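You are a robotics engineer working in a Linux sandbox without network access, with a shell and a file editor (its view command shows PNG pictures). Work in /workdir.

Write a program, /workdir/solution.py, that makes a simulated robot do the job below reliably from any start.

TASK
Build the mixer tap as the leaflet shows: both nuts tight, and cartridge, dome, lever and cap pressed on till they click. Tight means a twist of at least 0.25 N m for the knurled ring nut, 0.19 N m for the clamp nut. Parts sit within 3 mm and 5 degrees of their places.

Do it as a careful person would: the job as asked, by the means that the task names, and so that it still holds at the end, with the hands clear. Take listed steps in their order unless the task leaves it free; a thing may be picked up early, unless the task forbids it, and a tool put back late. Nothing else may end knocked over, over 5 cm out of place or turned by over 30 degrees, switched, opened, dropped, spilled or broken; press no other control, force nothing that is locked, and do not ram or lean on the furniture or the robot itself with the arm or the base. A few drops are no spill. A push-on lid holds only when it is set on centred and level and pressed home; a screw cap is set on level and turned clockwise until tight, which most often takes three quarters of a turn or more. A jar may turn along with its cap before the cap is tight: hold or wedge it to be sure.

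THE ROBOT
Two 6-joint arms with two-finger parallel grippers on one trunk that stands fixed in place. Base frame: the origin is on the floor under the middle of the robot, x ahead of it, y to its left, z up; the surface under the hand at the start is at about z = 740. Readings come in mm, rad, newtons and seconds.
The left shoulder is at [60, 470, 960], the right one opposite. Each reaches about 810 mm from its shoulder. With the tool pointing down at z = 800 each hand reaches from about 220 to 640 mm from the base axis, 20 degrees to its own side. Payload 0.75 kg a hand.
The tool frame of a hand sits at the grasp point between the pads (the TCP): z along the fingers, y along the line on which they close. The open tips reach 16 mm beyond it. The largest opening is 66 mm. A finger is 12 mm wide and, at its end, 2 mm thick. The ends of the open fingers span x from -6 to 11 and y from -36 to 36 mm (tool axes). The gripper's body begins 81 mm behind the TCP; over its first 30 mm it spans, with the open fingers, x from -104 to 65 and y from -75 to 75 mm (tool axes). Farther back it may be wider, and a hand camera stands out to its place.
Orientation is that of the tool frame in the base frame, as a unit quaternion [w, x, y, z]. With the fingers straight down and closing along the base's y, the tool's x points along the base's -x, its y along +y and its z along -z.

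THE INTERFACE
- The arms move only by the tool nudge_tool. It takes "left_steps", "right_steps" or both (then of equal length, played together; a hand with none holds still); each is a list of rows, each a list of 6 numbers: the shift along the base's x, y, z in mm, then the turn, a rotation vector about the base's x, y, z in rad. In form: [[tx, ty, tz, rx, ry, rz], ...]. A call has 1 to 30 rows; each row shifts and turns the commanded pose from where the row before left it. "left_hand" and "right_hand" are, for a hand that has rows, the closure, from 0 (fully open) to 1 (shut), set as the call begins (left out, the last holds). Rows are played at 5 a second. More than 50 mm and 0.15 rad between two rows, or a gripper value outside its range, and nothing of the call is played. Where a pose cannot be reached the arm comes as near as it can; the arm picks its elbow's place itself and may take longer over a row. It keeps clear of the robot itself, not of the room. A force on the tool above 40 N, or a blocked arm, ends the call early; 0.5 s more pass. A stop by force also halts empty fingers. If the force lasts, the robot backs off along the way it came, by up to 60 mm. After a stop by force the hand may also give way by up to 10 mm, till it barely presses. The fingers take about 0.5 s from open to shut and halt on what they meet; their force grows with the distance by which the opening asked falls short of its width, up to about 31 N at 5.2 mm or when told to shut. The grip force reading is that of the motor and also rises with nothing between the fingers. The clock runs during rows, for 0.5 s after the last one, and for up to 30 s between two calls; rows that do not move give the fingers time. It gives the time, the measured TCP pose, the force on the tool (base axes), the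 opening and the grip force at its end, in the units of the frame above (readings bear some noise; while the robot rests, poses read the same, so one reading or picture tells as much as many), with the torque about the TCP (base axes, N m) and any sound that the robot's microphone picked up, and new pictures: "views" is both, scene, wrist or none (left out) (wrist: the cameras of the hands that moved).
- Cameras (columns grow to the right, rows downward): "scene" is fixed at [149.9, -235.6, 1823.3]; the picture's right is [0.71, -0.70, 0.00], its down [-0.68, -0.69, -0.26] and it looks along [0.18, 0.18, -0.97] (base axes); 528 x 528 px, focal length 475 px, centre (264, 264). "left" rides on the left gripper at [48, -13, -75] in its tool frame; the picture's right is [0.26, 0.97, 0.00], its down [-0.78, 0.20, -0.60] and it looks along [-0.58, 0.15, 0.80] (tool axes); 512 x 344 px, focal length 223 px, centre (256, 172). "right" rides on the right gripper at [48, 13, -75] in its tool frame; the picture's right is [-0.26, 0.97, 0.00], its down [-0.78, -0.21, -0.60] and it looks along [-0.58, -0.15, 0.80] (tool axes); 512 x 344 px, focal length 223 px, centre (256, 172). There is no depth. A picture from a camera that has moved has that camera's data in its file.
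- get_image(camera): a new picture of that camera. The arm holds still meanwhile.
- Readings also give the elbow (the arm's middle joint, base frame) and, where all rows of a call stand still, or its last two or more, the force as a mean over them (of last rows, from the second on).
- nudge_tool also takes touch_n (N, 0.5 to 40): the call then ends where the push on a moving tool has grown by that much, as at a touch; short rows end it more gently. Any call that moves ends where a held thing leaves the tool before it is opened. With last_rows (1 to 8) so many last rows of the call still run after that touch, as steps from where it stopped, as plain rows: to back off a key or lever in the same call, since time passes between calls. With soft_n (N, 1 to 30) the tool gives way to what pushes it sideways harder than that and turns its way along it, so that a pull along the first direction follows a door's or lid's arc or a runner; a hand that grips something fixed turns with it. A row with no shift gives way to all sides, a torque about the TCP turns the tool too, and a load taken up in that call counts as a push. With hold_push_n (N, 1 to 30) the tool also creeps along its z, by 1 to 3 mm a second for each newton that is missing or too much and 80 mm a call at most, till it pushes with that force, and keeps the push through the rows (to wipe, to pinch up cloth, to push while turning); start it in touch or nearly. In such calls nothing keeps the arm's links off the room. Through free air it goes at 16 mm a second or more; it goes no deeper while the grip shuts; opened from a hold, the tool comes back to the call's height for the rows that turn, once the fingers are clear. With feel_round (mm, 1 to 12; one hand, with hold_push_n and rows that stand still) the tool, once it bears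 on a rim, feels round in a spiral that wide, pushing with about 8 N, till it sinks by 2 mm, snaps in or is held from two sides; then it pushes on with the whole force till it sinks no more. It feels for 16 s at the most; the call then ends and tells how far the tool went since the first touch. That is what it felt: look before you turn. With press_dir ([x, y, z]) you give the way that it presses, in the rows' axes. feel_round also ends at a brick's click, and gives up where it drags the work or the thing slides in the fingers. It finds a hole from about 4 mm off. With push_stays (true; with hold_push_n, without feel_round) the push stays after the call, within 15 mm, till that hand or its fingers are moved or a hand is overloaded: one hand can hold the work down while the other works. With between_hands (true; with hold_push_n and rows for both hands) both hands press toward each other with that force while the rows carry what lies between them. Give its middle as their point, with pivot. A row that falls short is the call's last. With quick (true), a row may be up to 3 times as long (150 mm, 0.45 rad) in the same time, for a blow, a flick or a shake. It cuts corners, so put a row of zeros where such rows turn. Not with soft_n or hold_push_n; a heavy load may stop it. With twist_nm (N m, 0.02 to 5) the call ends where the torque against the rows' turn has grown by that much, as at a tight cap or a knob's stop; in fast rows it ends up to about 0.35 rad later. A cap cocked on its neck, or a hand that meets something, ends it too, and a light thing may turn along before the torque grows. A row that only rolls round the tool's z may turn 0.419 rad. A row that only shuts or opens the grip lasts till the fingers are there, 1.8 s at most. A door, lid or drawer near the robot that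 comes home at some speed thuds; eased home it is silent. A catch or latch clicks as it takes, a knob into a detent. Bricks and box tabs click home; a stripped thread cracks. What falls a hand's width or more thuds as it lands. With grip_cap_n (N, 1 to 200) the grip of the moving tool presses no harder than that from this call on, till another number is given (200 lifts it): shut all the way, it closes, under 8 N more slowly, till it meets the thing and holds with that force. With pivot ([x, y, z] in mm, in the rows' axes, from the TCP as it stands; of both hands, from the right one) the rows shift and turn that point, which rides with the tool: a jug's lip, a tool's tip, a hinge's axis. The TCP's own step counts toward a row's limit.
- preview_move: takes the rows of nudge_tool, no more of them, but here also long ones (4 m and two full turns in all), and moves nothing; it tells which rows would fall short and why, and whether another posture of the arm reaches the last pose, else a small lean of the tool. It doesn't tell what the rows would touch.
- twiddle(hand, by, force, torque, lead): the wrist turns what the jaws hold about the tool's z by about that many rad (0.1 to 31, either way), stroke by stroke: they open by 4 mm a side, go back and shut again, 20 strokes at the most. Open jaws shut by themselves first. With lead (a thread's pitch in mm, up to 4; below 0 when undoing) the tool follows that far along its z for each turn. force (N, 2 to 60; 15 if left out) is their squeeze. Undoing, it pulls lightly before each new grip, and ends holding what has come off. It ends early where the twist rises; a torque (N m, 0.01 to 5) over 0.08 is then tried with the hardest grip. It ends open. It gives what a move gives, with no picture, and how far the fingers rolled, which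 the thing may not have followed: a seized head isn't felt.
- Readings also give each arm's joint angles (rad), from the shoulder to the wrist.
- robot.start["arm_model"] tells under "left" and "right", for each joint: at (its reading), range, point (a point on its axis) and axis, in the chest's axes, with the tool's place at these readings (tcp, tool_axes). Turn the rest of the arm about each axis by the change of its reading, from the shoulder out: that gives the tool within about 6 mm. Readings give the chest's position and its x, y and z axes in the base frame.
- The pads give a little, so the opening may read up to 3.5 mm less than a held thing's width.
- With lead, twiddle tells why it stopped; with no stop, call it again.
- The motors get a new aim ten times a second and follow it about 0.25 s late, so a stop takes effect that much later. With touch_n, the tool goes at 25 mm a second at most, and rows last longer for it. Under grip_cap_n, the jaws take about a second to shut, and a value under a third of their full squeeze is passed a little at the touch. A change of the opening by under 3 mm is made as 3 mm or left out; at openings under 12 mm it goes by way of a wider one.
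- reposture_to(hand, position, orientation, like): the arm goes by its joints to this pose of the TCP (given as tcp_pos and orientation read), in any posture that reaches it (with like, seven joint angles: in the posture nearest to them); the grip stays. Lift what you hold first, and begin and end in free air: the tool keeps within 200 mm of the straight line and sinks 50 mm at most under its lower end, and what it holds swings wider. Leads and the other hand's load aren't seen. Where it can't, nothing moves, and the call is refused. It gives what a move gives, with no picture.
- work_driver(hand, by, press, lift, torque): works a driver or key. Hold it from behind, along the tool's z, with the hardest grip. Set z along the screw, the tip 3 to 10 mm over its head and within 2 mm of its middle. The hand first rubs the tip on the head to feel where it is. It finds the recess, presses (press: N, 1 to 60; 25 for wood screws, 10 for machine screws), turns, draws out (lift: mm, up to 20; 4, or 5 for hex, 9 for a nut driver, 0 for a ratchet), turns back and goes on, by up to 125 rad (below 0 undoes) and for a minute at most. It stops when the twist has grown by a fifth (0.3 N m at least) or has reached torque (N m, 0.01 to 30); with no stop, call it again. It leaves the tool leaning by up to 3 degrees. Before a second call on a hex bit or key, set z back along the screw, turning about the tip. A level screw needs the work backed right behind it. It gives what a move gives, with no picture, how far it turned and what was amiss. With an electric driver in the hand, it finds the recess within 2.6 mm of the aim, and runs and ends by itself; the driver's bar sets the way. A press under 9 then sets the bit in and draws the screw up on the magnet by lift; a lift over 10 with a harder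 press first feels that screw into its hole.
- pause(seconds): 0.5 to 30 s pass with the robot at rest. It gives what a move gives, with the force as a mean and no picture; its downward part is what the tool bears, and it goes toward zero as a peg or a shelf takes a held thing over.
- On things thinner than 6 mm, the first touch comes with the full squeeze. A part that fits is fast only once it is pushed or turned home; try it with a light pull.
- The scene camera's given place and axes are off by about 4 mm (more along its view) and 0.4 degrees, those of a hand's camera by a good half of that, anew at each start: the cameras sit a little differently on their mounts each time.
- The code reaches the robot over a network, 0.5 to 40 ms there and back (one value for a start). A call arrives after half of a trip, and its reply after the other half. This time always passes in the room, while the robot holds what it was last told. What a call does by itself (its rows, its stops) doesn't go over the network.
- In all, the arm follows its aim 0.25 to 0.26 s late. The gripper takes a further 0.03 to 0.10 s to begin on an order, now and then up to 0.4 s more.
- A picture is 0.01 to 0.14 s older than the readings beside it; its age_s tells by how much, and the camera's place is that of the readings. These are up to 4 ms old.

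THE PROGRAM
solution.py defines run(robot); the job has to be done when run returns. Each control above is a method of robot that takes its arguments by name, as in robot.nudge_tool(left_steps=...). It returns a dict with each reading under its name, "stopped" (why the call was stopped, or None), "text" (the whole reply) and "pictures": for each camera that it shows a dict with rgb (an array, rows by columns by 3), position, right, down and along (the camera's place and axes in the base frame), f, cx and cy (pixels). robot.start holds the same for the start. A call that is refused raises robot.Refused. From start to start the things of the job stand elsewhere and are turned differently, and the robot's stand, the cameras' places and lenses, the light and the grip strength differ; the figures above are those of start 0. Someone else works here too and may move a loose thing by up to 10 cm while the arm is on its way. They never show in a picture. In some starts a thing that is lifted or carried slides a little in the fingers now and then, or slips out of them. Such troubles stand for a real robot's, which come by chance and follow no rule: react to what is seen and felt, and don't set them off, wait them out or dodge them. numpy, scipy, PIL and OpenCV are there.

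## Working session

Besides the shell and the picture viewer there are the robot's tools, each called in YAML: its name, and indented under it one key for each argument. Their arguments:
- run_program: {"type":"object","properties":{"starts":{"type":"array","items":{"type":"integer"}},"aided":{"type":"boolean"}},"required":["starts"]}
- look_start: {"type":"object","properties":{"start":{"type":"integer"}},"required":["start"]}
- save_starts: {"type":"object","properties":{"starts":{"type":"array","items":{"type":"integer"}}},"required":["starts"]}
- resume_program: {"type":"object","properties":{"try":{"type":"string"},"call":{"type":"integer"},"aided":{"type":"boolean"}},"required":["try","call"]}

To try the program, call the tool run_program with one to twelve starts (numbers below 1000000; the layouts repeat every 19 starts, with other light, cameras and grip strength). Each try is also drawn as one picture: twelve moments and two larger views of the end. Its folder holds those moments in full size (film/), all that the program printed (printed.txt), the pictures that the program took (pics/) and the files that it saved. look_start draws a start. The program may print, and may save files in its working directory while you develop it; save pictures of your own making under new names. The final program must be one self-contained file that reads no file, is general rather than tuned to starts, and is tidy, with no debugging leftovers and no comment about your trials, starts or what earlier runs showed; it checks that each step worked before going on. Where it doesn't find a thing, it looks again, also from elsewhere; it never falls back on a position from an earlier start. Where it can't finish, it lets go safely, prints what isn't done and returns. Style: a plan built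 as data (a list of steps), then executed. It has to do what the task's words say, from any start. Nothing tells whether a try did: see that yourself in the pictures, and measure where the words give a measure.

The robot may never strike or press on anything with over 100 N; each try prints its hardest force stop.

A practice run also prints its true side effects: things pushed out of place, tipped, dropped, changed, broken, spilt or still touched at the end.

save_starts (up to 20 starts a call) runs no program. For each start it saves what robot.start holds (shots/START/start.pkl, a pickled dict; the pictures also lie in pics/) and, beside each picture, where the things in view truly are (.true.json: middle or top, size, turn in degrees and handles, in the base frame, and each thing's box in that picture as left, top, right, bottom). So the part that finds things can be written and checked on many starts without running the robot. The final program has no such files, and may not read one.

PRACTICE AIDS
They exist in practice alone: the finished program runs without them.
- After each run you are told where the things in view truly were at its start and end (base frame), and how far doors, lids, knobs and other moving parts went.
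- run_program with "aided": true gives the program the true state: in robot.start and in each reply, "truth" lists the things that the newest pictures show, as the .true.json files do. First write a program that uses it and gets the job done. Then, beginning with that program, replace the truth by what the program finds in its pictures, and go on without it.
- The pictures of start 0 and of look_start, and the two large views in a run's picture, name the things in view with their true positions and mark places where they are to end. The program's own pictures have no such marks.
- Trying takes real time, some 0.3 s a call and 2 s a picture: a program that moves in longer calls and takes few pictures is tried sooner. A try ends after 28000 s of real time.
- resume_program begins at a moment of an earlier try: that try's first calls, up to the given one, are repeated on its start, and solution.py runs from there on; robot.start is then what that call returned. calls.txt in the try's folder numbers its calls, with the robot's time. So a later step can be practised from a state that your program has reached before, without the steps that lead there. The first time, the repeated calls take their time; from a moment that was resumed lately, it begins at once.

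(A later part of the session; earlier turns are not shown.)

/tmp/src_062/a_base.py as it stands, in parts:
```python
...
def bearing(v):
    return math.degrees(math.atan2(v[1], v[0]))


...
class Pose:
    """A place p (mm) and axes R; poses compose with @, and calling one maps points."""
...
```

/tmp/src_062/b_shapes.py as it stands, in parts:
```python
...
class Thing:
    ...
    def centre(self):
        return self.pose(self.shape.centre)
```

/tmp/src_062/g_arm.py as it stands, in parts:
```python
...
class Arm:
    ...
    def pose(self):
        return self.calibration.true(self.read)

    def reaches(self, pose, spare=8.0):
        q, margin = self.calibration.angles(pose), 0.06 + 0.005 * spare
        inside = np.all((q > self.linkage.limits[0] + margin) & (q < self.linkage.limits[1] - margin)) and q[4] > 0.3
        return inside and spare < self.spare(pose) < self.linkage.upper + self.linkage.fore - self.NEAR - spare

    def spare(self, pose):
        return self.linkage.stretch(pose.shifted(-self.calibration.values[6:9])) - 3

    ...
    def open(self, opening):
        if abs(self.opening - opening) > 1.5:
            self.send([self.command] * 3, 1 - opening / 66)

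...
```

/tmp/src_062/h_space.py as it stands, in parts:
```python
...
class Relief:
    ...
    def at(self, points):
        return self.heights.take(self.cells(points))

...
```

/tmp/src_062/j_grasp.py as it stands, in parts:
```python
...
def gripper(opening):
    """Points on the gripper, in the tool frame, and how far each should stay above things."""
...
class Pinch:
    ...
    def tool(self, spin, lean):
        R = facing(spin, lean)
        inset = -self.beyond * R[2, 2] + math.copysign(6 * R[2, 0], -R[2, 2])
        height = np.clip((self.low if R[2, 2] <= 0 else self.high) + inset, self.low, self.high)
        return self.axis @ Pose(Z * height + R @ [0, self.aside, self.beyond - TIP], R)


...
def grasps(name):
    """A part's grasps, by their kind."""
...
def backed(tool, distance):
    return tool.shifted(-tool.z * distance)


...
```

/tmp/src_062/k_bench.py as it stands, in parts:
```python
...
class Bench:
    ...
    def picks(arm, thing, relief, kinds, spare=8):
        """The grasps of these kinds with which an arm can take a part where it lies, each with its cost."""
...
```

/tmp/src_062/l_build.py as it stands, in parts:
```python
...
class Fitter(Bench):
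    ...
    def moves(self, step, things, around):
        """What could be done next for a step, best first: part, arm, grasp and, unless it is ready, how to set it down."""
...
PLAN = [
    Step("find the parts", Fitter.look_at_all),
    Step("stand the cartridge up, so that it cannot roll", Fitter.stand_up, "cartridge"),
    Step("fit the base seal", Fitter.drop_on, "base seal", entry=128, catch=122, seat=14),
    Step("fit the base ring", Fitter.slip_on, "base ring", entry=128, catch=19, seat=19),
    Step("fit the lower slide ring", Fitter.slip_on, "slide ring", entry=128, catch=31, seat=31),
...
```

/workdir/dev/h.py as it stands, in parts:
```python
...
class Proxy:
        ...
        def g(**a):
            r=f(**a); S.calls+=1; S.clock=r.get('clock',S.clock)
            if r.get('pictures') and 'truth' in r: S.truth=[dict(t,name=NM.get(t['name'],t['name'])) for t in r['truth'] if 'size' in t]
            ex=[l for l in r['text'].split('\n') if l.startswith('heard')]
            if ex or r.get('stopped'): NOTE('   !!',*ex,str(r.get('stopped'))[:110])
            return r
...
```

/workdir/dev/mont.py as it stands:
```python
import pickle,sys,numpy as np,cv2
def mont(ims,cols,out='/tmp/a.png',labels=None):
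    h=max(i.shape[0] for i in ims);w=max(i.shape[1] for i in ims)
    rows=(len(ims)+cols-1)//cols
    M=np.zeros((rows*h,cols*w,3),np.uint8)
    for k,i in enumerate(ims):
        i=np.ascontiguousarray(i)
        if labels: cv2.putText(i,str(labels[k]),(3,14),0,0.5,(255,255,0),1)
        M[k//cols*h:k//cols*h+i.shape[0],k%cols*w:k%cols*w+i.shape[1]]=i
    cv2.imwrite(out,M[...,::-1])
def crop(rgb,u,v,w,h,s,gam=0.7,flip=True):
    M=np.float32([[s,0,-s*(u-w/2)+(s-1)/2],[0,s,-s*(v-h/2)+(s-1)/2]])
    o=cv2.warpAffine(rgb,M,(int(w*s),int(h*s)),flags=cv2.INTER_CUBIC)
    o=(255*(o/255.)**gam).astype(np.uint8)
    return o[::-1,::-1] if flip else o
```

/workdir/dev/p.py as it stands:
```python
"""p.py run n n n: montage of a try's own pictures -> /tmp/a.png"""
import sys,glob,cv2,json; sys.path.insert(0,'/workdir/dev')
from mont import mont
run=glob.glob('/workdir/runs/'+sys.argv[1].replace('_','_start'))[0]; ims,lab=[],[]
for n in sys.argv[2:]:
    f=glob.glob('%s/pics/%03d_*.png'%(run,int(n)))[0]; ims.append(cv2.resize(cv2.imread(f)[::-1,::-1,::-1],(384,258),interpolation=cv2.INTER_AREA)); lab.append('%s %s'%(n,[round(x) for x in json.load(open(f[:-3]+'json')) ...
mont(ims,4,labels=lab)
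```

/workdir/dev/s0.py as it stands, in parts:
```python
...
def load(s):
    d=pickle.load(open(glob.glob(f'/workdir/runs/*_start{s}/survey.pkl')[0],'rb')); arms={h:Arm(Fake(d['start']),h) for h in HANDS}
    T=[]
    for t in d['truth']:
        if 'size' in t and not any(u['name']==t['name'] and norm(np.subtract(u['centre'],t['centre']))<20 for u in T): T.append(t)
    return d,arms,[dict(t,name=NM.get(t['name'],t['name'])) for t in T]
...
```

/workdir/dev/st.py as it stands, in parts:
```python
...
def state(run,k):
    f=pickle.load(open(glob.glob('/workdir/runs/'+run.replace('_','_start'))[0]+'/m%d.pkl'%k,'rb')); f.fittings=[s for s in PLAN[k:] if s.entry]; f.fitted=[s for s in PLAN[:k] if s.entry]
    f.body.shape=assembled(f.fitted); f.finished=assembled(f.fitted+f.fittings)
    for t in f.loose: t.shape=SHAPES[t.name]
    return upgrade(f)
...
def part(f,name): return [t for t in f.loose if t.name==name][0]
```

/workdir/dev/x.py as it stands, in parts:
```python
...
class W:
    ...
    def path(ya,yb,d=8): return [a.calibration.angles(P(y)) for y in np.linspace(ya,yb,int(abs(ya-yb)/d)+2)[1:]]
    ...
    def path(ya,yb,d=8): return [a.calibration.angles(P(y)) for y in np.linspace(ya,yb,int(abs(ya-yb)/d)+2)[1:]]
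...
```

```bash
cd /workdir; export OMP_NUM_THREADS=1 OPENBLAS_NUM_THREADS=1; python3 - <<'E'
import sys,glob,cv2,json; sys.path.insert(0,'/workdir/dev')
from mont import mont
import numpy as np
r='/workdir/runs/062_start236/pics/'
ims=[cv2.imread(r+'%03d_scene.png'%n)[...,::-1] for n in (0,4,19)]
mont(ims,3,labels=['0','4','19'])
print(json.load(open(r+'004_scene.json')))
# all scene cameras seen so far
seen={}
for f in sorted(glob.glob('/workdir/runs/*/pics/000_scene.json')+glob.glob('/workdir/shots/*/pics/*scene.json')):
    j=json.load(open(f)); s=f.split('/')[3]
    n=int(s.split('start')[-1]) if 'runs' in f else int(s)
    seen[n]=(np.round(j['position']).astype(int).tolist(), round(j['f']))
for n in sorted(seen): print(n, n%19, *seen[n], end=' | ')
E
```

```text
{'position': [96.4, -770.4, 1427.5], 'right': [0.872, -0.4896, 0.0], 'down': [-0.2978, -0.5303, -0.7938], 'along': [0.3886, 0.6921, -0.6082], 'f': 695.8, 'cx': 264.0, 'cy': 264.0, 'age_s': 0.104}
0 0 [150, -236, 1823] 475 | 1 1 [273, -159, 1777] 476 | 2 2 [-37, -276, 2114] 674 | 3 3 [149, -189, 1783] 484 | 4 4 [224, 714, 1185] 592 | 5 5 [118, -87, 1809] 478 | 6 6 [254, 276, 1779] 487 | 7 7 [-365, -1034, 2096] 725 | 8 8 [159, -160, 1808] 482 | 9 9 [246, 1082, 1540] 725 | 10 10 [115, -237, 1734] 468 | 11 11 [290, -683, 1557] 584 | 12 12 [229, -776, 1401] 626 | 13 13 [199, 164, 1769] 632 | 14 14 [92, -167, 1787] 481 | 15 15 [373, -694, 1402] 521 | 16 16 [268, 165, 1799] 486 | 17 17 [98, -732, 1464] 527 | 18 18 [282, -347, 1726] 540 | 19 0 [-90, -7, 2134] 725 | 20 1 [325, -796, 1422] 540 | 21 2 [87, -798, 1428] 642 | 22 3 [121, -293, 1756] 475 | 23 4 [233, 609, 1412] 629 | 24 5 [59, -78, 1796] 475 | 25 6 [4, -191, 2119] 653 | 26 7 [169, -262, 1807] 485 | 27 8 [208, -13, 1824] 560 | 28 9 [118, -209, 1753] 538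 | 29 10 [241, -216, 1775] 477 | 31 12 [128, -264, 1738] 527 | 32 13 [262, -213, 1796] 498 | 34 15 [-1, -210, 2061] 717 | 38 0 [-12, -100, 2161] 725 | 39 1 [228, -74, 1769] 571 | 40 2 [202, 12, 1828] 546 | 41 3 [72, -179, 1758] 508 | 44 6 [276, 286, 1780] 610 | 49 11 [215, -54, 1809] 502 | 57 0 [322, -852, 1393] 524 | 58 1 [-101, 264, 1501] 555 | 61 4 [183, -339, 1734] 578 | 62 5 [18, 35, 1776] 530 | 63 6 [200, 1060, 2167] 725 | 64 7 [39, -14, 2148] 725 | 65 8 [323, 227, 1794] 622 | 66 9 [198, 218, 1781] 658 | 67 10 [251, 164, 1757] 579 | 68 11 [314, -814, 1391] 600 | 69 12 [30, -167, 1722] 521 | 70 13 [244, -265, 1781] 509 | 77 1 [251, -60, 1774] 564 | 81 5 [-85, -233, 2107] 649 | 82 6 [236, 885, 1778] 725 | 83 7 [-20, -224, 2127] 664 | 84 8 [34, 569, 1953] 725 | 90 14 [260, -302, 1810] 482 | 91 15 [243, -660, 1429] 542 | 92 16 [138, 223, 2126] 698 | 93 17 [125, -181, 1751] 522 | 94 18 [172, -444, 2048] 725 | 95 0 [-17, -153, 2156] 709 | 97 2 [148, -102, 1820] 555 | 98 3 [330, -791, 1482] 516 | 100 5 [39, -75, 1790] 474 | 102 7 [191, -962, 1142] 638 | 104 9 [144, 457, 2068] 725 | 108 13 [-10, -216, 2086] 692 | 109 14 [252, -218, 1824] 451 | 110 15 [156, 278, 1732] 549 | 113 18 [263, -269, 1749] 532 | 114 0 [372, -847, 1404] 529 | 115 1 [286, -224, 1772] 461 | 116 2 [-65, -887, 1806] 675 | 119 5 [25, -39, 1785] 517 | 121 7 [8, -180, 1768] 497 | 125 11 [286, -348, 1772] 529 | 127 13 [260, -236, 1791] 505 | 128 14 [147, -448, 2118] 668 | 131 17 [208, -355, 1743] 518 | 147 14 [50, -197, 1767] 476 | 200 10 [236, -38, 1786] 532 | 201 11 [211, 225, 1762] 557 | 202 12 [134, 7, 1758] 547 | 203 13 [272, 29, 1809] 535 | 204 14 [251, -207, 1825] 463 | 205 15 [183, 133, 1771] 526 | 206 16 [244, -250, 1798] 496 | 207 17 [159, 666, 1155] 542 | 208 18 [309, -285, 1752] 542 | 209 0 [173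, -19, 1849] 598 | 210 1 [267, -244, 1766] 454 | 211 2 [-173, -1146, 2093] 725 | 212 3 [332, -748, 1534] 546 | 213 4 [199, -118, 1776] 608 | 214 5 [-17, -543, 1626] 469 | 215 6 [255, 153, 1816] 635 | 216 7 [128, -220, 1804] 480 | 217 8 [81, 1, 1782] 565 | 218 9 [293, 1031, 1631] 725 | 220 11 [94, -174, 2133] 640 | 230 2 [40, -184, 2150] 705 | 231 3 [274, -264, 1799] 480 | 232 4 [212, -373, 1730] 544 | 233 5 [12, -60, 1781] 485 | 234 6 [274, 279, 1782] 610 | 235 7 [-74, -269, 2103] 660 | 236 8 [96, -770, 1428] 696 | 237 9 [169, 16, 1798] 490 | 238 10 [106, -232, 1732] 467 | 239 11 [252, -52, 1817] 502 | 
```

View /tmp/a.png

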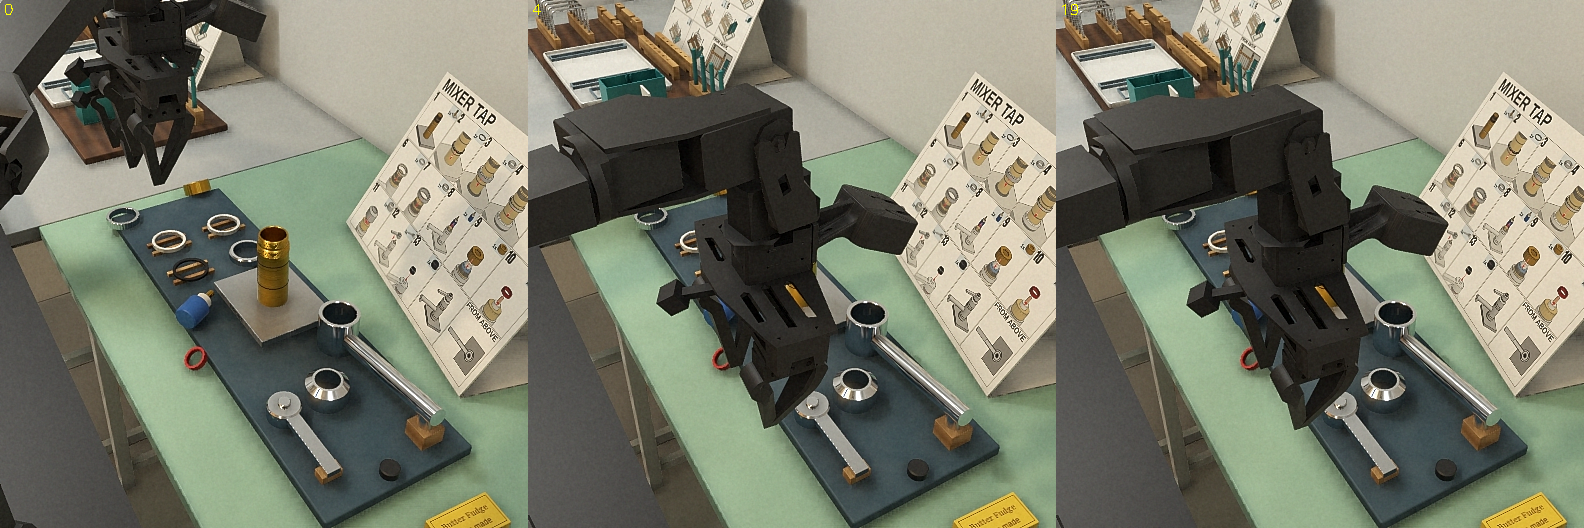

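```bash
cd /workdir; export OMP_NUM_THREADS=1 OPENBLAS_NUM_THREADS=1; cat dev/src.py; cat dev/st.py; cat dev/k9.py; ls runs/062_start238/pics | grep png | tr '\n' ' ' | sed 's/.png//g'; ls runs/*_start{10,29,67,200}/m*.pkl 2>/dev/null | tr '\n' ' '
```

```text
import glob
def load(g,upto='z'):
    for f in sorted(glob.glob('/workdir/src/[a-z]_*.py')):
        if f.split('/')[-1][0]<=upto: exec(compile(open(f).read(),f,'exec'),g)
import sys; sys.path.insert(0,'/workdir/dev')
from h import *
def state(run,k):
    f=pickle.load(open(glob.glob('/workdir/runs/'+run.replace('_','_start'))[0]+'/m%d.pkl'%k,'rb')); f.fittings=[s for s in PLAN[k:] if s.entry]; f.fitted=[s for s in PLAN[:k] if s.entry]
    f.body.shape=assembled(f.fitted); f.finished=assembled(f.fitted+f.fittings)
    for t in f.loose: t.shape=SHAPES[t.name]
    return upgrade(f)
def note(run,n):
    run=glob.glob('/workdir/runs/'+run.replace('_','_start'))[0]; d=pickle.load(open('%s/notes/%03d.pkl'%(run,int(n)),'rb'))
    return loadpic(*d[:3]),[Thing(n,SHAPES[n],p) for n,p in d[3]],d[4]
def part(f,name): return [t for t in f.loose if t.name==name][0]
"""offline: mounts and first move for each fitting, from a saved state; set-downs are noisy.  k9.py run k [seed] [last]"""
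import sys; sys.path.insert(0,'/workdir/dev')
from h import *
run,k=sys.argv[1:3]; k=int(k); rng=np.random.default_rng(int(sys.argv[3]) if len(sys.argv)>3 else 0); last=int(sys.argv[4]) if len(sys.argv)>4 else 99
from st import state; f=state(run,k)
def pick(arm,thing,grasp): f._p=(arm,thing,grasp); return True
def set_down(arm,tool,rest):
    a,t,g=f._p; print('   shift',t.name,a.hand,g.kind,t.centre,'->',rest.p,'t%d'%angle(rest.z,Z),'slant %d'%slant(tool)); t.pose=rest; t.pose=rest.turned(about(Z,rng.normal()*1),t.centre).shifted(rng.normal(size=3)*[2.5,2.5,0])
f.pick=pick; f.set_down=set_down
for s in PLAN[k:last]:
    t0=time.time()
    try:
        if s.action in (Fitter.stand_up,Fitter.make_room): s.action(f,s)
        elif s.entry:
            a,t,g=f.prepare(s,f.relief); m=f.mounts(s)[a,g.kind][1]
            print(s.part,a.hand,g.kind,'roll %d'%np.degrees(a.calibration.angles(f.seat(s.entry)@m.tool)[5]),'%.1fs'%(time.time()-t0)); f.attach(s,t)
    except Trouble as e: print('TROUBLE',e)
000_left 000_right 000_scene 004_scene 007_left 009_left 012_left 014_left 017_left 020_left 022_left 025_left 027_left 030_left 034_right 037_right 039_right 042_right 044_right 047_right 050_right 052_right 055_right 057_right 060_right 063_right 076_right 085_right 088_right 103_right 111_right 114_right 123_right 139_right 142_right 145_left 148_left 150_left 152_left 154_left 160_right 162_right 165_right 167_right 172_right 174_right 176_right 179_right 183_right 186_right 188_right 190_right 195_right 197_right 199_right 201_right 206_right 208_right 210_right 212_right 217_right 219_right 221_right 223_right runs/031_start29/m0.pkl runs/031_start29/m1.pkl runs/031_start29/m2.pkl runs/031_start29/m3.pkl runs/036_start67/m0.pkl runs/036_start67/m1.pkl runs/036_start67/m10.pkl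 runs/036_start67/m11.pkl runs/036_start67/m12.pkl runs/036_start67/m13.pkl runs/036_start67/m14.pkl runs/036_start67/m15.pkl runs/036_start67/m16.pkl runs/036_start67/m17.pkl runs/036_start67/m18.pkl runs/036_start67/m19.pkl runs/036_start67/m2.pkl runs/036_start67/m20.pkl runs/036_start67/m21.pkl runs/036_start67/m22.pkl runs/036_start67/m3.pkl runs/036_start67/m4.pkl runs/036_start67/m5.pkl runs/036_start67/m6.pkl runs/036_start67/m7.pkl runs/036_start67/m8.pkl runs/036_start67/m9.pkl 
```

```bash
cd /workdir; cat src/j_grasp.py; sed -n 260,400p src/k_bench.py; cat src/h_space.py
```

```text
# ---------------------------------------------------------------- ways to hold the parts

TIP = 16.0          # the finger tips lie this far beyond the TCP
HOUSING = [Block((-24, -77, -110), (24, 77, -74)), Block((-36, -32, -200), (32, 32, -100)), Block((-106, -27, -152), (-30, 27, -106)),
           Block((22, -27, -95), (59, 27, -70)), Block((22, -27, -95), (66, 27, -80))]
FINGER = np.array([(-75, -28, 24, 28), (-45, -28, 24, 28), (-28, -20, 14, 25), (-15, -14, 12, 14), (0, -8, 10, 6),
                   (TIP, -6, 6, 3)])      # z, least and greatest x, thickness


def facing(yaw, lean=0.0):
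    """The tool's axes when its camera looks toward the bearing `yaw`, and its fingers lean that way."""
    return about(Z, yaw) @ about(Y, -lean) @ DOWN


@functools.cache
def gripper(opening):
    """Points on the gripper, in the tool frame, and how far each should stay above things."""
    levels = np.r_[np.arange(TIP, -30, -5.0), np.arange(-35, -75, -10.0)]
    low, high, thick = (np.interp(levels, FINGER[:, 0], FINGER[:, k]) for k in (1, 2, 3))
    fingers = [np.c_[x, side * (opening / 2 + y), levels]
               for side in (1, -1) for x in (low, (low + high) / 2, high) for y in (0 * thick, thick)]
    points = np.concatenate(fingers + [block.surface(16) for block in HOUSING])
    return np.float32(points), np.float32(np.interp(points[:, 2], [-60, -10, 5], [5, 2, -1]))


@dataclass(eq=False)
class Pinch:
    """A stretch of a part, from height `low` to `high` along an axis, that the fingers can close on."""
    width: float        # as the opening reads when it is held
    low: float
    high: float
    beyond: float       # how far the tips go past the middle of their touch
    spins: tuple = tuple(range(0, 360, 15))
    leans: tuple = tuple(range(-175, 181, 5))
    axis: Pose = Pose()
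    aside: float = 0.0  # for a ring's wall: its distance from the axis
    room: float = 20.0  # how much wider the fingers open
    toll: float = 0.0   # what it costs more than the part's other pinches

    @property
    def opening(self):
        return min(66, round(self.width + self.room))

    def tool(self, spin, lean):
        R = facing(spin, lean)
        inset = -self.beyond * R[2, 2] + math.copysign(6 * R[2, 0], -R[2, 2])
        height = np.clip((self.low if R[2, 2] <= 0 else self.high) + inset, self.low, self.high)
        return self.axis @ Pose(Z * height + R @ [0, self.aside, self.beyond - TIP], R)


# The first pinch of a part is the one with which it goes on the tap.
PINCHES = {
    "base seal": [Pinch(4.5, 0.3, 4.5, 3.5, leans=tuple(range(-40, 41, 5)), aside=25.5, room=14)],
    "base ring": [Pinch(57, 1.5, 9, 5)],
    "slide ring": [Pinch(53.5, 0.8, 6.2, 4)],
    "spout": [Pinch(55, 43.5, 54, 6, spins=(90, 270), leans=tuple(range(-35, 36, 5))),
              Pinch(21, 33, 33, 10, tuple(range(0, 360, 5)), (-90, 90), Pose(PIPE[0], swing(Z, PIPE[1] - PIPE[0])))],
    "ring nut": [Pinch(54.5, 2.5, 10.5, 6)],
    "cartridge": [Pinch(22.5, 40, 49, 6, leans=tuple(range(-35, 36, 5))), Pinch(33, 20, 34, 10)],
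    "clamp nut": [Pinch(47.5, 6, 18, 10)],
    "limiter ring": [Pinch(30.5, 1, 7.2, 4)],
    "dome": [Pinch(54.5, 8, 22, 10)],
    "lever": [Pinch(43, 4, 17, 10),
              Pinch(17, 33, 33, 5, (0, 180), (-105, -90, -75, 75, 90, 105), Pose(Z * 17, swing(Z, -X)), room=12, toll=15)],
    "cap": [Pinch(22.6, 1.2, 8.5, 4)],
}
TWINS = {"base ring": "ring nut", "ring nut": "base ring"}      # they look alike, but differ in width
# Where the finger tips, at this opening, can press on a part from above.
TOPS = {"cartridge": Pinch(14, 50.5, 50.5, 0), "dome": Pinch(34, 32, 32, 0), "lever": Pinch(26, 20, 20, 0), "cap": Pinch(4, 10.5, 10.5, 0)}
# Where the fingers take a part on the tap to swivel it.
HANDLES = {"spout": Pose([-140, 0, 49], DOWN), "lever": Pose([-85, 0, 28], DOWN)}
# These parts rock upright by themselves when they are let go tipped so far (degrees).
ROCKING = {"spout": 24, "base ring": 70}


@dataclass(eq=False)
class Grasp:
    pinch: Pinch
    lean: int
    tool: Pose      # in the part's frame
    kind: tuple     # grasps of one kind differ only by a turn of a round part about its axis


@functools.cache
def grasps(name):
    """A part's grasps, by their kind."""
    found, shape = {}, SHAPES[name]
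    for number, pinch in enumerate(PINCHES[name]):
        points = gripper(pinch.opening)[0]
        points = np.r_[points, points[points[:, 2] > 0] - Z * 12]
        for spin, lean in itertools.product(pinch.spins, pinch.leans):
            tool = pinch.tool(spin, lean)
            if name not in POINTED or shape.depth(tool(points)).max() < -1.5:
                kind = number, lean, spin * (name in POINTED)
                found.setdefault(kind, []).append(Grasp(pinch, lean, tool, kind))
    return found


def slant(pose):
    """How far a tool is from pointing straight down (degrees)."""
    return math.degrees(math.acos(np.clip(-pose.R[2, 2], -1, 1)))


def backed(tool, distance):
    return tool.shifted(-tool.z * distance)


def clears(relief, tool, opening):
    points, margins = gripper(opening)
    points = tool(points)
    return (relief.at(points) + margins - points[:, 2]).max() < 0


@functools.cache
def set_down_grasps(name, stance):
    """The grasps with which a part can be set down on a flat top, in a stance; tipped, if it cannot be set down level."""
    rest, surface, usable = stances(name)[stance], SHAPES[name].surface(4), []
    tips = (0, ROCKING[name], -ROCKING[name]) if stance == "upright" and name in ROCKING else (0,)
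    for tip, grasp in itertools.product(tips, itertools.chain(*grasps(name).values())):
        axis = X if name in POINTED else grasp.tool.R[:, 1]
        tipped = rest.turned(about(axis, tip), 28 * np.sign(tip) * np.cross(axis, Z))
        tool = tipped.shifted(Z * (rest(surface)[:, 2].min() - tipped(surface)[:, 2].min())) @ grasp.tool
        points, margins = gripper(grasp.pinch.opening)
        level, needed = abs(tool.R[2, 1]) < (0.8 if name in POINTED else 0.05), not tip or slant(rest @ grasp.tool) > 36 + abs(tip)
        if level and needed and slant(tool) < 56 and (tool(points)[:, 2] - margins).min() > 0:
            usable.append(Grasp(grasp.pinch, grasp.lean, rest.inv @ tool, grasp.kind))
    return usable
            self.approach(arm, tool)
        held, touch = arm.pose.inv @ thing.pose, grasp.tool(Z * TIP)
        NOTE("at", arm.pose.p - tool.p, arm.force)
        arm.shut()
        if thing.name not in POINTED:
            held = held.turned(swing(held.R @ grasp.tool.R[:, 1], Y), held(touch))
        arm.load = Load(thing, grasp, held.shifted(-Y * held(touch)[1]))
        if not self.holds(arm):
            raise Trouble(f"the fingers closed to {arm.opening:.0f} mm on the {thing.name}")
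        twin = TWINS.get(thing.name)
        if twin and abs(arm.opening - PINCHES[twin][0].width) < abs(arm.opening - grasp.pinch.width) - 0.6:
            self.let_go(arm)
            for other in self.loose:
                other.name = TWINS.get(other.name, other.name)
                other.shape = SHAPES[other.name]
            return False
        arm.move(arm.drawn_in(arm.pose.shifted(Z * 24), min(10, arm.spare(tool))), 6)
        return True

    @staticmethod
    def approach(arm, tool):
        tip = Z * TIP
        arm.go(arm.line(backed(tool, 22), 8) + arm.line(backed(tool, 12), 5, backed(tool, 22)))
        arm.settle(backed(tool, 12), 1.0, tip, height=0.15 + slant(tool) / 60)
        arm.move(tool, 4)
        arm.settle(tool, 1.1, tip, 4, height=0.8)
        arm.check_place(tool, 5)

    def set_down(self, arm, planned, rest):
        """Puts the part in the hand down, with the tool about in its planned pose, so that it comes to lie in the pose `rest`."""
        load = arm.load
        thing, release = load.thing, planned @ load.grasp.tool.inv
        NOTE("set down", thing.name, rest.p, "tilt", angle(rest.z, Z), "slant", slant(planned))
        self.travel(arm, arm.drawn_in(planned.shifted(Z * 22)))
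        self.see_load(arm, arm.look())
        tool = release @ load.pose.inv
        if not (arm.reaches(tool, 3) and clears(self.relief(thing), tool.shifted(Z * 3), load.grasp.pinch.opening)):
            tool = planned.shifted(Z * self.ground.lift((planned @ load.pose)(thing.shape.surface(4))))
        with noting(self.bad_places, rest(thing.shape.centre)):
            arm.move(tool.shifted(Z * 7), 5)
            arm.settle(tool.shifted(Z * 7), 1.5, load.pose.p, 3)
            arm.follow(arm.line(tool.shifted(-Z), 2.5), free=False)
            NOTE("down", (arm.pose @ load.pose).p - release.p, arm.force)
            arm.check_place(tool, 18)
        self.let_go(arm)
        thing.pose = rest.shifted((thing.centre - release(thing.shape.centre)) * [1, 1, 0])
        self.see_again(thing, arm.look())

    @staticmethod
    def let_go(arm, clear=None):
        """Opens the fingers without a push on the part, and draws them back, or to the pose `clear`."""
        load, arm.load = arm.load, None
        arm.relax()
        load.thing.pose = arm.pose @ load.pose
        arm.open(load.grasp.pinch.opening)
        goal = clear or arm.drawn_in(backed(arm.pose, 42))
        if arm.follow(arm.line(goal, 8)):
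            arm.move(goal, 8)
        arm.open(66)

    def rests(self, name, stance, relief, room):
        """The poses in which a part could be set down with room around it."""
        rest, level = stances(name)[stance], np.maximum(widened(relief.heights, room), widened(self.bare.heights, 6))
        level[(level > widened(self.bare.heights, -6)) | (level > BOARD_Z)] = np.nan
        places = self.bare.places[::6, ::6][np.isfinite(level[::6, ::6])]
        for yaw in range(0, 360, 360 if stance == "upright" and name not in POINTED else 15):
            turned = Pose(R=self.board.pose.R @ about(Z, yaw)) @ rest
            under = level.take(relief.cells(turned(SHAPES[name].surface(12)) + places[:, None]))
            for place in places[np.all(under == places[:, 2:], axis=1)]:
                yield turned.shifted(place)

    def ways_down(self, thing, picks, stance, relief, good, rooms=(14, 4, 0), most=2000):
        """Ways to set a part down in a stance, at a place that is `good`, after one of the picks: arm, grasp, tool, pose.

        They come cheapest first, one for each arm and kind of grasp. Of the places with room, `most` are tried.
        """
        best = {(arm, grasp.kind): (cost, grasp) for cost, arm, grasp in sorted(picks, key=lambda pick: -pick[0])}
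        inside = cv2.distanceTransform(np.uint8(self.table), cv2.DIST_L2, 3) * Relief.CELL
        verdict = functools.cache(lambda rest: good(Thing(thing.name, thing.shape, rest)))
        for room in rooms:
            ways = [(arm, variant, *best[arm, variant.kind]) for arm in self.arms for variant in set_down_grasps(thing.name, stance)
                    if (arm, variant.kind) in best]
            rests = list(self.rests(thing.name, stance, relief, room)) if ways else []
            if not rests:
                continue
            rests = [rests[k] for k in np.random.default_rng(0).permutation(len(rests))[:most]]
            origins, axes = np.array([rest.p for rest in rests]), np.array([rest.R for rest in rests])
            centres = origins + axes @ thing.shape.centre
            toll = norm(centres - thing.centre) / 60 + np.interp(inside.take(relief.cells(centres)), (0, 55, 110), (18, 4, 0))
            toll += 9 * ((norm(centres - thing.centre) < 10) & (axes[:, :, 2] @ thing.pose.z > 0.99))
            toll += 40 * sum(norm(centres - place) < 50 for place in self.bad_places)
            costs = np.empty((len(ways), len(rests)), np.float32)
            for row, (arm, variant, cost, _) in zip(costs, ways):
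                reach = norm(origins + axes @ backed(variant.tool, arm.linkage.hand).p - arm.linkage.shoulder)
                roll = (axes @ variant.tool.R[:, 0] * unit(origins - arm.linkage.shoulder)).sum(1)
                row[:] = (cost + toll + 0.3 * slant(rests[0] @ variant.tool) + 2 * roll
                          + np.where((reach < arm.linkage.upper + arm.linkage.fore - 20) & (reach > arm.NEAR), 0, np.inf))
            for index in np.argsort(costs, None)[:min(np.isfinite(costs).sum(), 200000)].tolist():
                (arm, variant, _, grasp), rest = ways[index // len(rests)], rests[index % len(rests)]
                if (arm, grasp.kind) in best and verdict(rest):
                    tool = rest @ variant.tool
                    if all(clears(relief, pose, opening) and arm.reaches(pose)
                           for pose, opening in ((tool, min(66, grasp.pinch.opening + 6)), (backed(tool, 42), 66))):
                        del best[arm, grasp.kind]
                        yield arm, grasp, tool, rest


# ---------------------------------------------------------------- the workplace as a map of heights

LOW, HIGH = np.array([-296.0, -480.0]), np.array([260.0, 480.0])    # the mapped area, in the board's frame
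TRUNK_X, TRUNK_Z = 197.0, 850.0     # the hands keep this far in front of the robot's own stand, or over it


class Relief:
    """The height of what stands at each place on and around the board."""

    CELL = 2.0
    SIZE = ((HIGH - LOW) / CELL).astype(int)

    def __init__(self, board, heights=None):
        self.board, self.scale = board, np.float32(np.c_[board.R.T[:2, :2], board.inv.p[:2] - LOW] / self.CELL)
        self.heights = np.full(self.SIZE, TABLE_Z, np.float32) if heights is None else heights

    def cells(self, points):
        """The numbers of the cells under points."""
        rows, columns = (np.clip(points[..., 0] * a + points[..., 1] * b + c, 0, size - 1).astype(np.int32)
                         for (a, b, c), size in zip(self.scale, self.SIZE))
        return rows * np.int32(self.SIZE[1]) + columns

    def places(self):
        """The middle of each cell, at its height."""
        local = LOW + (grid(*map(np.arange, self.SIZE)) + 0.5) * self.CELL
        return np.c_[self.board(np.c_[local, 0 * local[:, 0]])[:, :2], self.heights.ravel()].reshape(*self.SIZE, 3)

    def at(self, points):
        return self.heights.take(self.cells(points))

    def plus(self, things, margin=0):
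        """This relief with things added, each made wider by the margin."""
        tops = np.zeros_like(self.heights)
        for thing in things:
            points = thing.pose(thing.shape.surface(1.5))
            np.maximum.at(tops.reshape(-1), self.cells(points), np.float32(points[:, 2]))
        return Relief(self.board, np.maximum(self.heights, widened(tops, margin)))

    def widened(self, margin):
        return Relief(self.board, widened(self.heights, margin))

    def lift(self, points):
        """By how much a body's points would have to rise to be clear of it."""
        return (self.at(points) - points[..., 2]).max(-1)


def widened(image, margin):
    """An image's high values spread by a margin (mm), or its low ones if that is negative."""
    size = 2 * round(abs(margin) / Relief.CELL) + 1
    disc = cv2.getStructuringElement(cv2.MORPH_ELLIPSE, (size, size))
    return (cv2.dilate if margin > 0 else cv2.erode)(image, disc, borderValue=0)


def bare_ground(board):
    ground = Relief(board)
    local = board.inv(Relief(board).places)[..., :2]
    for block in BOARD.solids:
        ground.heights[np.all((local > block.low[:2]) & (local < block.high[:2]), -1)] = BOARD_Z + block.high[2]
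    return ground


def come_to_rest(shape, centres, axes, ground, strides=(14, 14, 14, 14, 7, 7, 3.5, 2, 1)):
    """Tips a shape, from each of the axes, till its centre of mass lies lowest at each of the places. Returns poses."""
    points = (shape.surface(min(shape.radius / 6, 10)) - shape.centre).astype(np.float32)
    centres, axes = np.float32(np.multiply(centres, [1, 1, 0])), np.array(axes, np.float32)
    ways = [ground.board.R @ about(Z, yaw) @ X for yaw in range(0, 360, 45)]
    heights = ground.lift(points @ axes.swapaxes(1, 2) + centres[:, None])
    busy = np.arange(len(axes))
    for k, stride in enumerate(strides):
        tried = np.array([about(way, stride) for way in ways], np.float32)[:, None] @ axes[busy]
        lifts = np.array([ground.lift(points @ each.swapaxes(1, 2) + centres[busy, None]) for each in tried])
        best, each = lifts.argmin(0), np.arange(len(busy))
        lower = lifts[best, each] < heights[busy] - 0.02
        axes[busy[lower]], heights[busy[lower]] = tried[best, each][lower], lifts[best, each][lower]
        busy = busy[lower] if strides[k + 1:k + 2] == (stride,) else np.arange(len(axes))
    return [Pose(centre + Z * height - R @ shape.centre, R) for centre, height, R in zip(centres, heights, axes)]


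@functools.cache
def stances(name):
    """The ways in which a part can lie on a flat top (z = 0), as poses with its centre of mass over the origin."""
    shape, flat = SHAPES[name], Relief(Pose(), np.zeros(Relief.SIZE, np.float32))
    axes = [np.eye(3), about(X, 90), about(X, -90), about(X, 180)]
    poses = come_to_rest(shape, np.zeros((4, 3)), axes, flat, (4, 4, 4, 4, 2, 2, 1, 1, 0.5, 0.5) * (name in POINTED))
    return dict(zip(("upright", "on its side", "on its other side", "upside down"), poses))
```

```bash
cd /workdir; export OMP_NUM_THREADS=1 OPENBLAS_NUM_THREADS=1; python3 dev/p.py 062_238 139 145 150 154 160 162 165 167; mkdir -p /tmp/w; cd /tmp/w; cat > r1.py <<'E'
import sys; sys.path.insert(0,'/workdir/dev')
from st import *
f=state('036_67',3)
print(f.body.pose.p, [(t.name,np.round(t.centre)) for t in f.loose])
t=part(f,'base ring'); t.pose=Pose(np.r_[(f.body.pose.p+[126,71,0])[:2],740])
print(t.centre)
step=PLAN[3]
t0=time.time(); print(next(f.moves(step,[t],f.relief),None), time.time()-t0)
for arm in f.arms:
  for name,relief in (('bare',f.bare),('fixed',f.fixed),('all',f.relief(t,1))):
    ps=list(f.picks(arm,t,relief,grasps('base ring'),1))
    print(arm.hand,name,len(ps),sorted({(g.lean,round(bearing(g.tool.z) if g.lean else 0)) for c,a,g in ps})[:40])
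x=np.arange(560,700,6.); print(np.c_[x,f.fixed.at(np.c_[x,x*0+t.centre[1],x])].T)
E
python3 r1.py
```

```text
[496.1 -98.7 756. ] [('slide ring', array([519., 112., 767.])), ('slide ring', array([419., 111., 767.])), ('limiter ring', array([387., -71., 760.])), ('clamp nut', array([557., 188., 769.])), ('cartridge', array([ 418., -216.,  780.])), ('cap', array([ 467., -407.,  762.])), ('spout', array([ 536., -273.,  789.])), ('lever', array([ 406., -305.,  768.])), ('base ring', array([434., 247., 757.])), ('dome', array([ 468., -288.,  773.])), ('ring nut', array([580.,  40., 759.]))]
[622.1 -27.7 745.5]
None 8.087116241455078
left bare 0 []
left fixed 0 []
left all 0 []
right bare 0 []
right fixed 0 []
right all 0 []
[[560.  566.  572.  578.  584.  590.  596.  602.  608.  614.  620.  626.  632.  638.  644.  650.  656.  662.  668.  674.  680.  686.  692.  698. ]
 [756.  756.  756.  740.  740.  740.  740.  740.  740.  740.  740.  740.  740.  740.  740.  740.  740.  740.  740.6 761.  765.7 778.3 790.8 803.4]]
```

View /tmp/a.png

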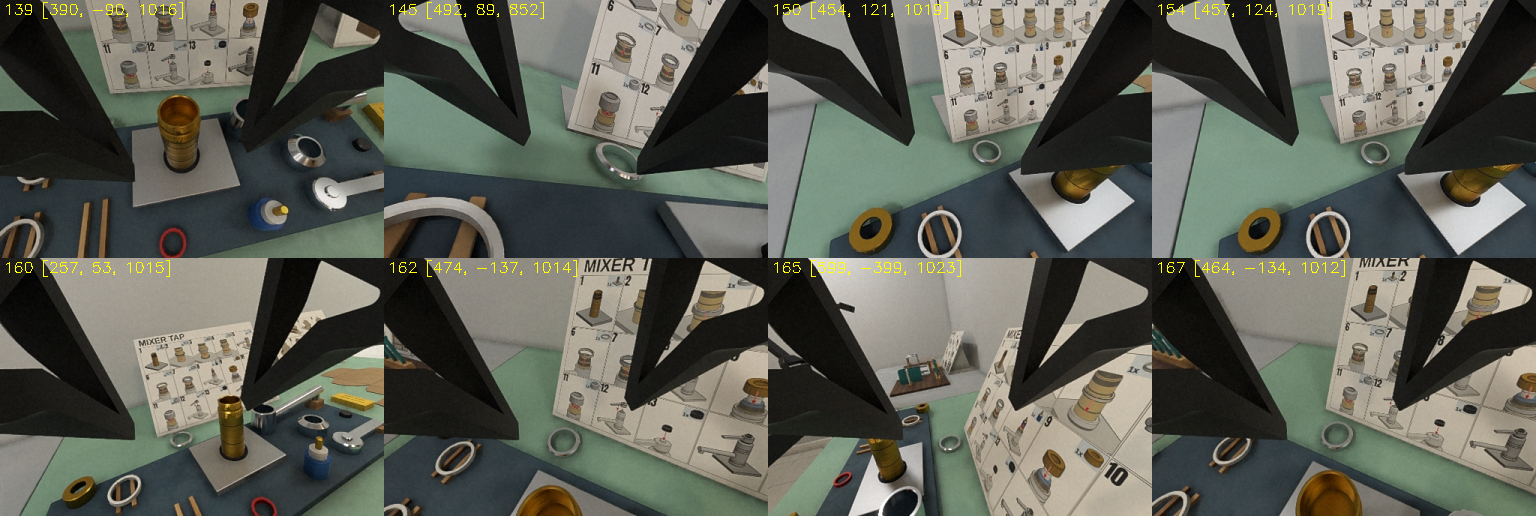

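```bash
cd /tmp/w; export OMP_NUM_THREADS=1 OPENBLAS_NUM_THREADS=1; cat > r2.py <<'E'
import sys; sys.path.insert(0,'/workdir/dev')
from st import *
f=state('036_67',3)
t=part(f,'base ring'); t.pose=Pose(np.r_[(f.body.pose.p+[126,71,0])[:2],740])
def lack(relief,tool,op):
    points,m=gripper(op); P=tool(points); v=relief.at(P)+m-P[:,2]; k=v.argmax(); return '%5.1f@%s'%(v[k],np.round(points[k]).astype(int))
for arm in f.arms:
  print(arm.hand, arm.calibration.values[6:9])
  for lean in (25,30,35,40,45,50,-30,-35,-40,-45):
    g=max(grasps('base ring')[0,lean,0],key=lambda g: arm.spare(t.pose@g.tool)); tool=t.pose@g.tool
    print(lean,'spare %.1f'%arm.spare(tool),arm.reaches(tool,1),arm.reaches(backed(tool,42),0),'bare',lack(f.bare,tool,66),'all',lack(f.relief(t,1),tool,66),lack(f.relief(t,1),backed(tool,42),66))
E
python3 r2.py; sed -n 1,140p /workdir/src/g_arm.py | grep -n "def spare" ; grep -n "def spare" -A32 /workdir/src/g_arm.py
```

```text
left [-6.3 -3.6  0. ]
25 spare -61.8 False False bare  -2.5@[ 6 33 16] all  -2.5@[ 6 33 16] -32.6@[  8 -38   6]
30 spare -45.9 False False bare  -2.5@[ 6 33 16] all  -2.5@[ 6 33 16] -30.3@[  8 -38   6]
35 spare -31.0 False False bare  -1.2@[ 11 -44  -9] all  -0.3@[ 15 -58 -29] -24.2@[  7 -37  11]
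40 spare -17.2 False False bare   0.7@[ 11 -44  -9] all   8.8@[ 59  14 -70] -20.5@[ 12 -46 -14]
45 spare -4.9 False True bare   2.6@[ 11 -44  -9] all  17.3@[ 59  14 -70] -13.1@[ 11 -44  -9]
50 spare 5.8 False False bare   5.1@[ 59 -27 -70] all  25.0@[ 59  14 -70]  -8.8@[ 66  27 -80]
-30 spare -45.9 False False bare  -2.5@[-6 33 16] all  -0.1@[-20  58 -29] -30.7@[-16  50 -19]
-35 spare -31.0 False False bare  -0.9@[-12  44  -9] all   3.1@[-20  58 -29] -23.8@[-14  46 -14]
-40 spare -17.2 False False bare   0.9@[-12  44  -9] all   6.7@[-20  58 -29] -19.3@[-14  46 -14]
-45 spare -4.9 False False bare  11.2@[-106  -27 -106] all  18.4@[-106    0 -106] -12.8@[-12  44  -9]
right [ 7.7 -3.5 -0.2]
25 spare -20.3 False False bare  -2.5@[ 6 33 16] all  -2.5@[ 6 33 16]  34.2@[ 66  27 -95]
30 spare -4.5 False True bare  -2.5@[ 6 33 16] all  -2.5@[ 6 33 16]  58.0@[ 66  27 -80]
35 spare 10.4 False True bare  -2.5@[ 6 33 16] all  20.6@[  32   32 -157]  62.8@[ 59  27 -82]
40 spare 23.9 False True bare   0.7@[11 44 -9] all  85.2@[ 66  27 -95]  83.7@[ 59  27 -70]
45 spare 36.1 True False bare   2.6@[11 44 -9] all 111.7@[ 66  27 -95]  82.0@[ 66  27 -95]
50 spare 46.6 False False bare   5.1@[ 59 -27 -70] all 122.4@[ 66  27 -95]  96.7@[ 47  27 -70]
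-30 spare -4.5 False True bare  -2.5@[-6 33 16] all  91.8@[-106  -27 -106]  31.9@[ -91  -27 -106]
-35 spare 10.4 False True bare  -0.9@[-12 -44  -9] all 105.0@[-106  -27 -106]  53.1@[ -76  -27 -106]
-40 spare 23.9 False True bare   0.9@[-12 -44  -9] all 118.5@[-106  -27 -106]  37.5@[ -30  -27 -106]
-45 spare 36.1 True False bare   4.2@[-106  -27 -106] all 116.2@[-106  -27 -106]  70.3@[ -60  -27 -106]
100:    def spare(self, pose):
100:    def spare(self, pose):
101-        return self.linkage.stretch(pose.shifted(-self.calibration.values[6:9])) - 3
102-
103-    def drawn_in(self, pose, spare=10.0):
104-        """A pose, shifted level toward the shoulder if it is beyond reach."""
105-        for _ in range(3):
106-            if (lack := spare - self.spare(pose)) > 0:
107-                pose = pose.shifted(unit((self.linkage.shoulder - pose.p + self.linkage.hand * pose.z) * [1, 1, 0]) * lack)
108-        return pose
109-
110-    def angles(self, pose):
111-        """The angles for a pose, or for a near one if it is beyond the arm."""
112-        return np.clip(self.calibration.angles(self.drawn_in(pose, 0)), *self.linkage.limits + [[0.03], [-0.03]])
113-
114-    def pose_at(self, q):
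115-        return self.calibration.true(self.linkage.chain(q)[2])
116-
117-    def raised(self, q, height):
118-        """Angles that lift the tool straight up from the angles q, or as nearly so as the wrist allows without flipping."""
119-        if height < 0.5:
120-            return q
121-        pose, (low, high) = self.pose_at(q), self.linkage.limits[:, 3:]
122-        exact = self.angles(self.drawn_in(pose.shifted(Z * height), min(10, self.spare(pose))))
123-        wanted, q = self.linkage.chain(exact)[2].R, np.r_[exact[:3], q[3:]]
124-        for _ in range(3):
125-            axes, _, tool = self.linkage.chain(q)
126-            step = np.linalg.solve(axes[3:] @ axes[3:].T + 0.05 * np.eye(3), axes[3:] @ turn_of(wanted @ tool.R.T))
127-            q[3:] = np.clip(q[3:] + step, [low[0] + 0.05, 0.3, low[2] + 0.05], high - 0.05)
128-        return q
129-
130-    def azimuth(self, point):
131-        return bearing(point - self.linkage.shoulder)
132-
```

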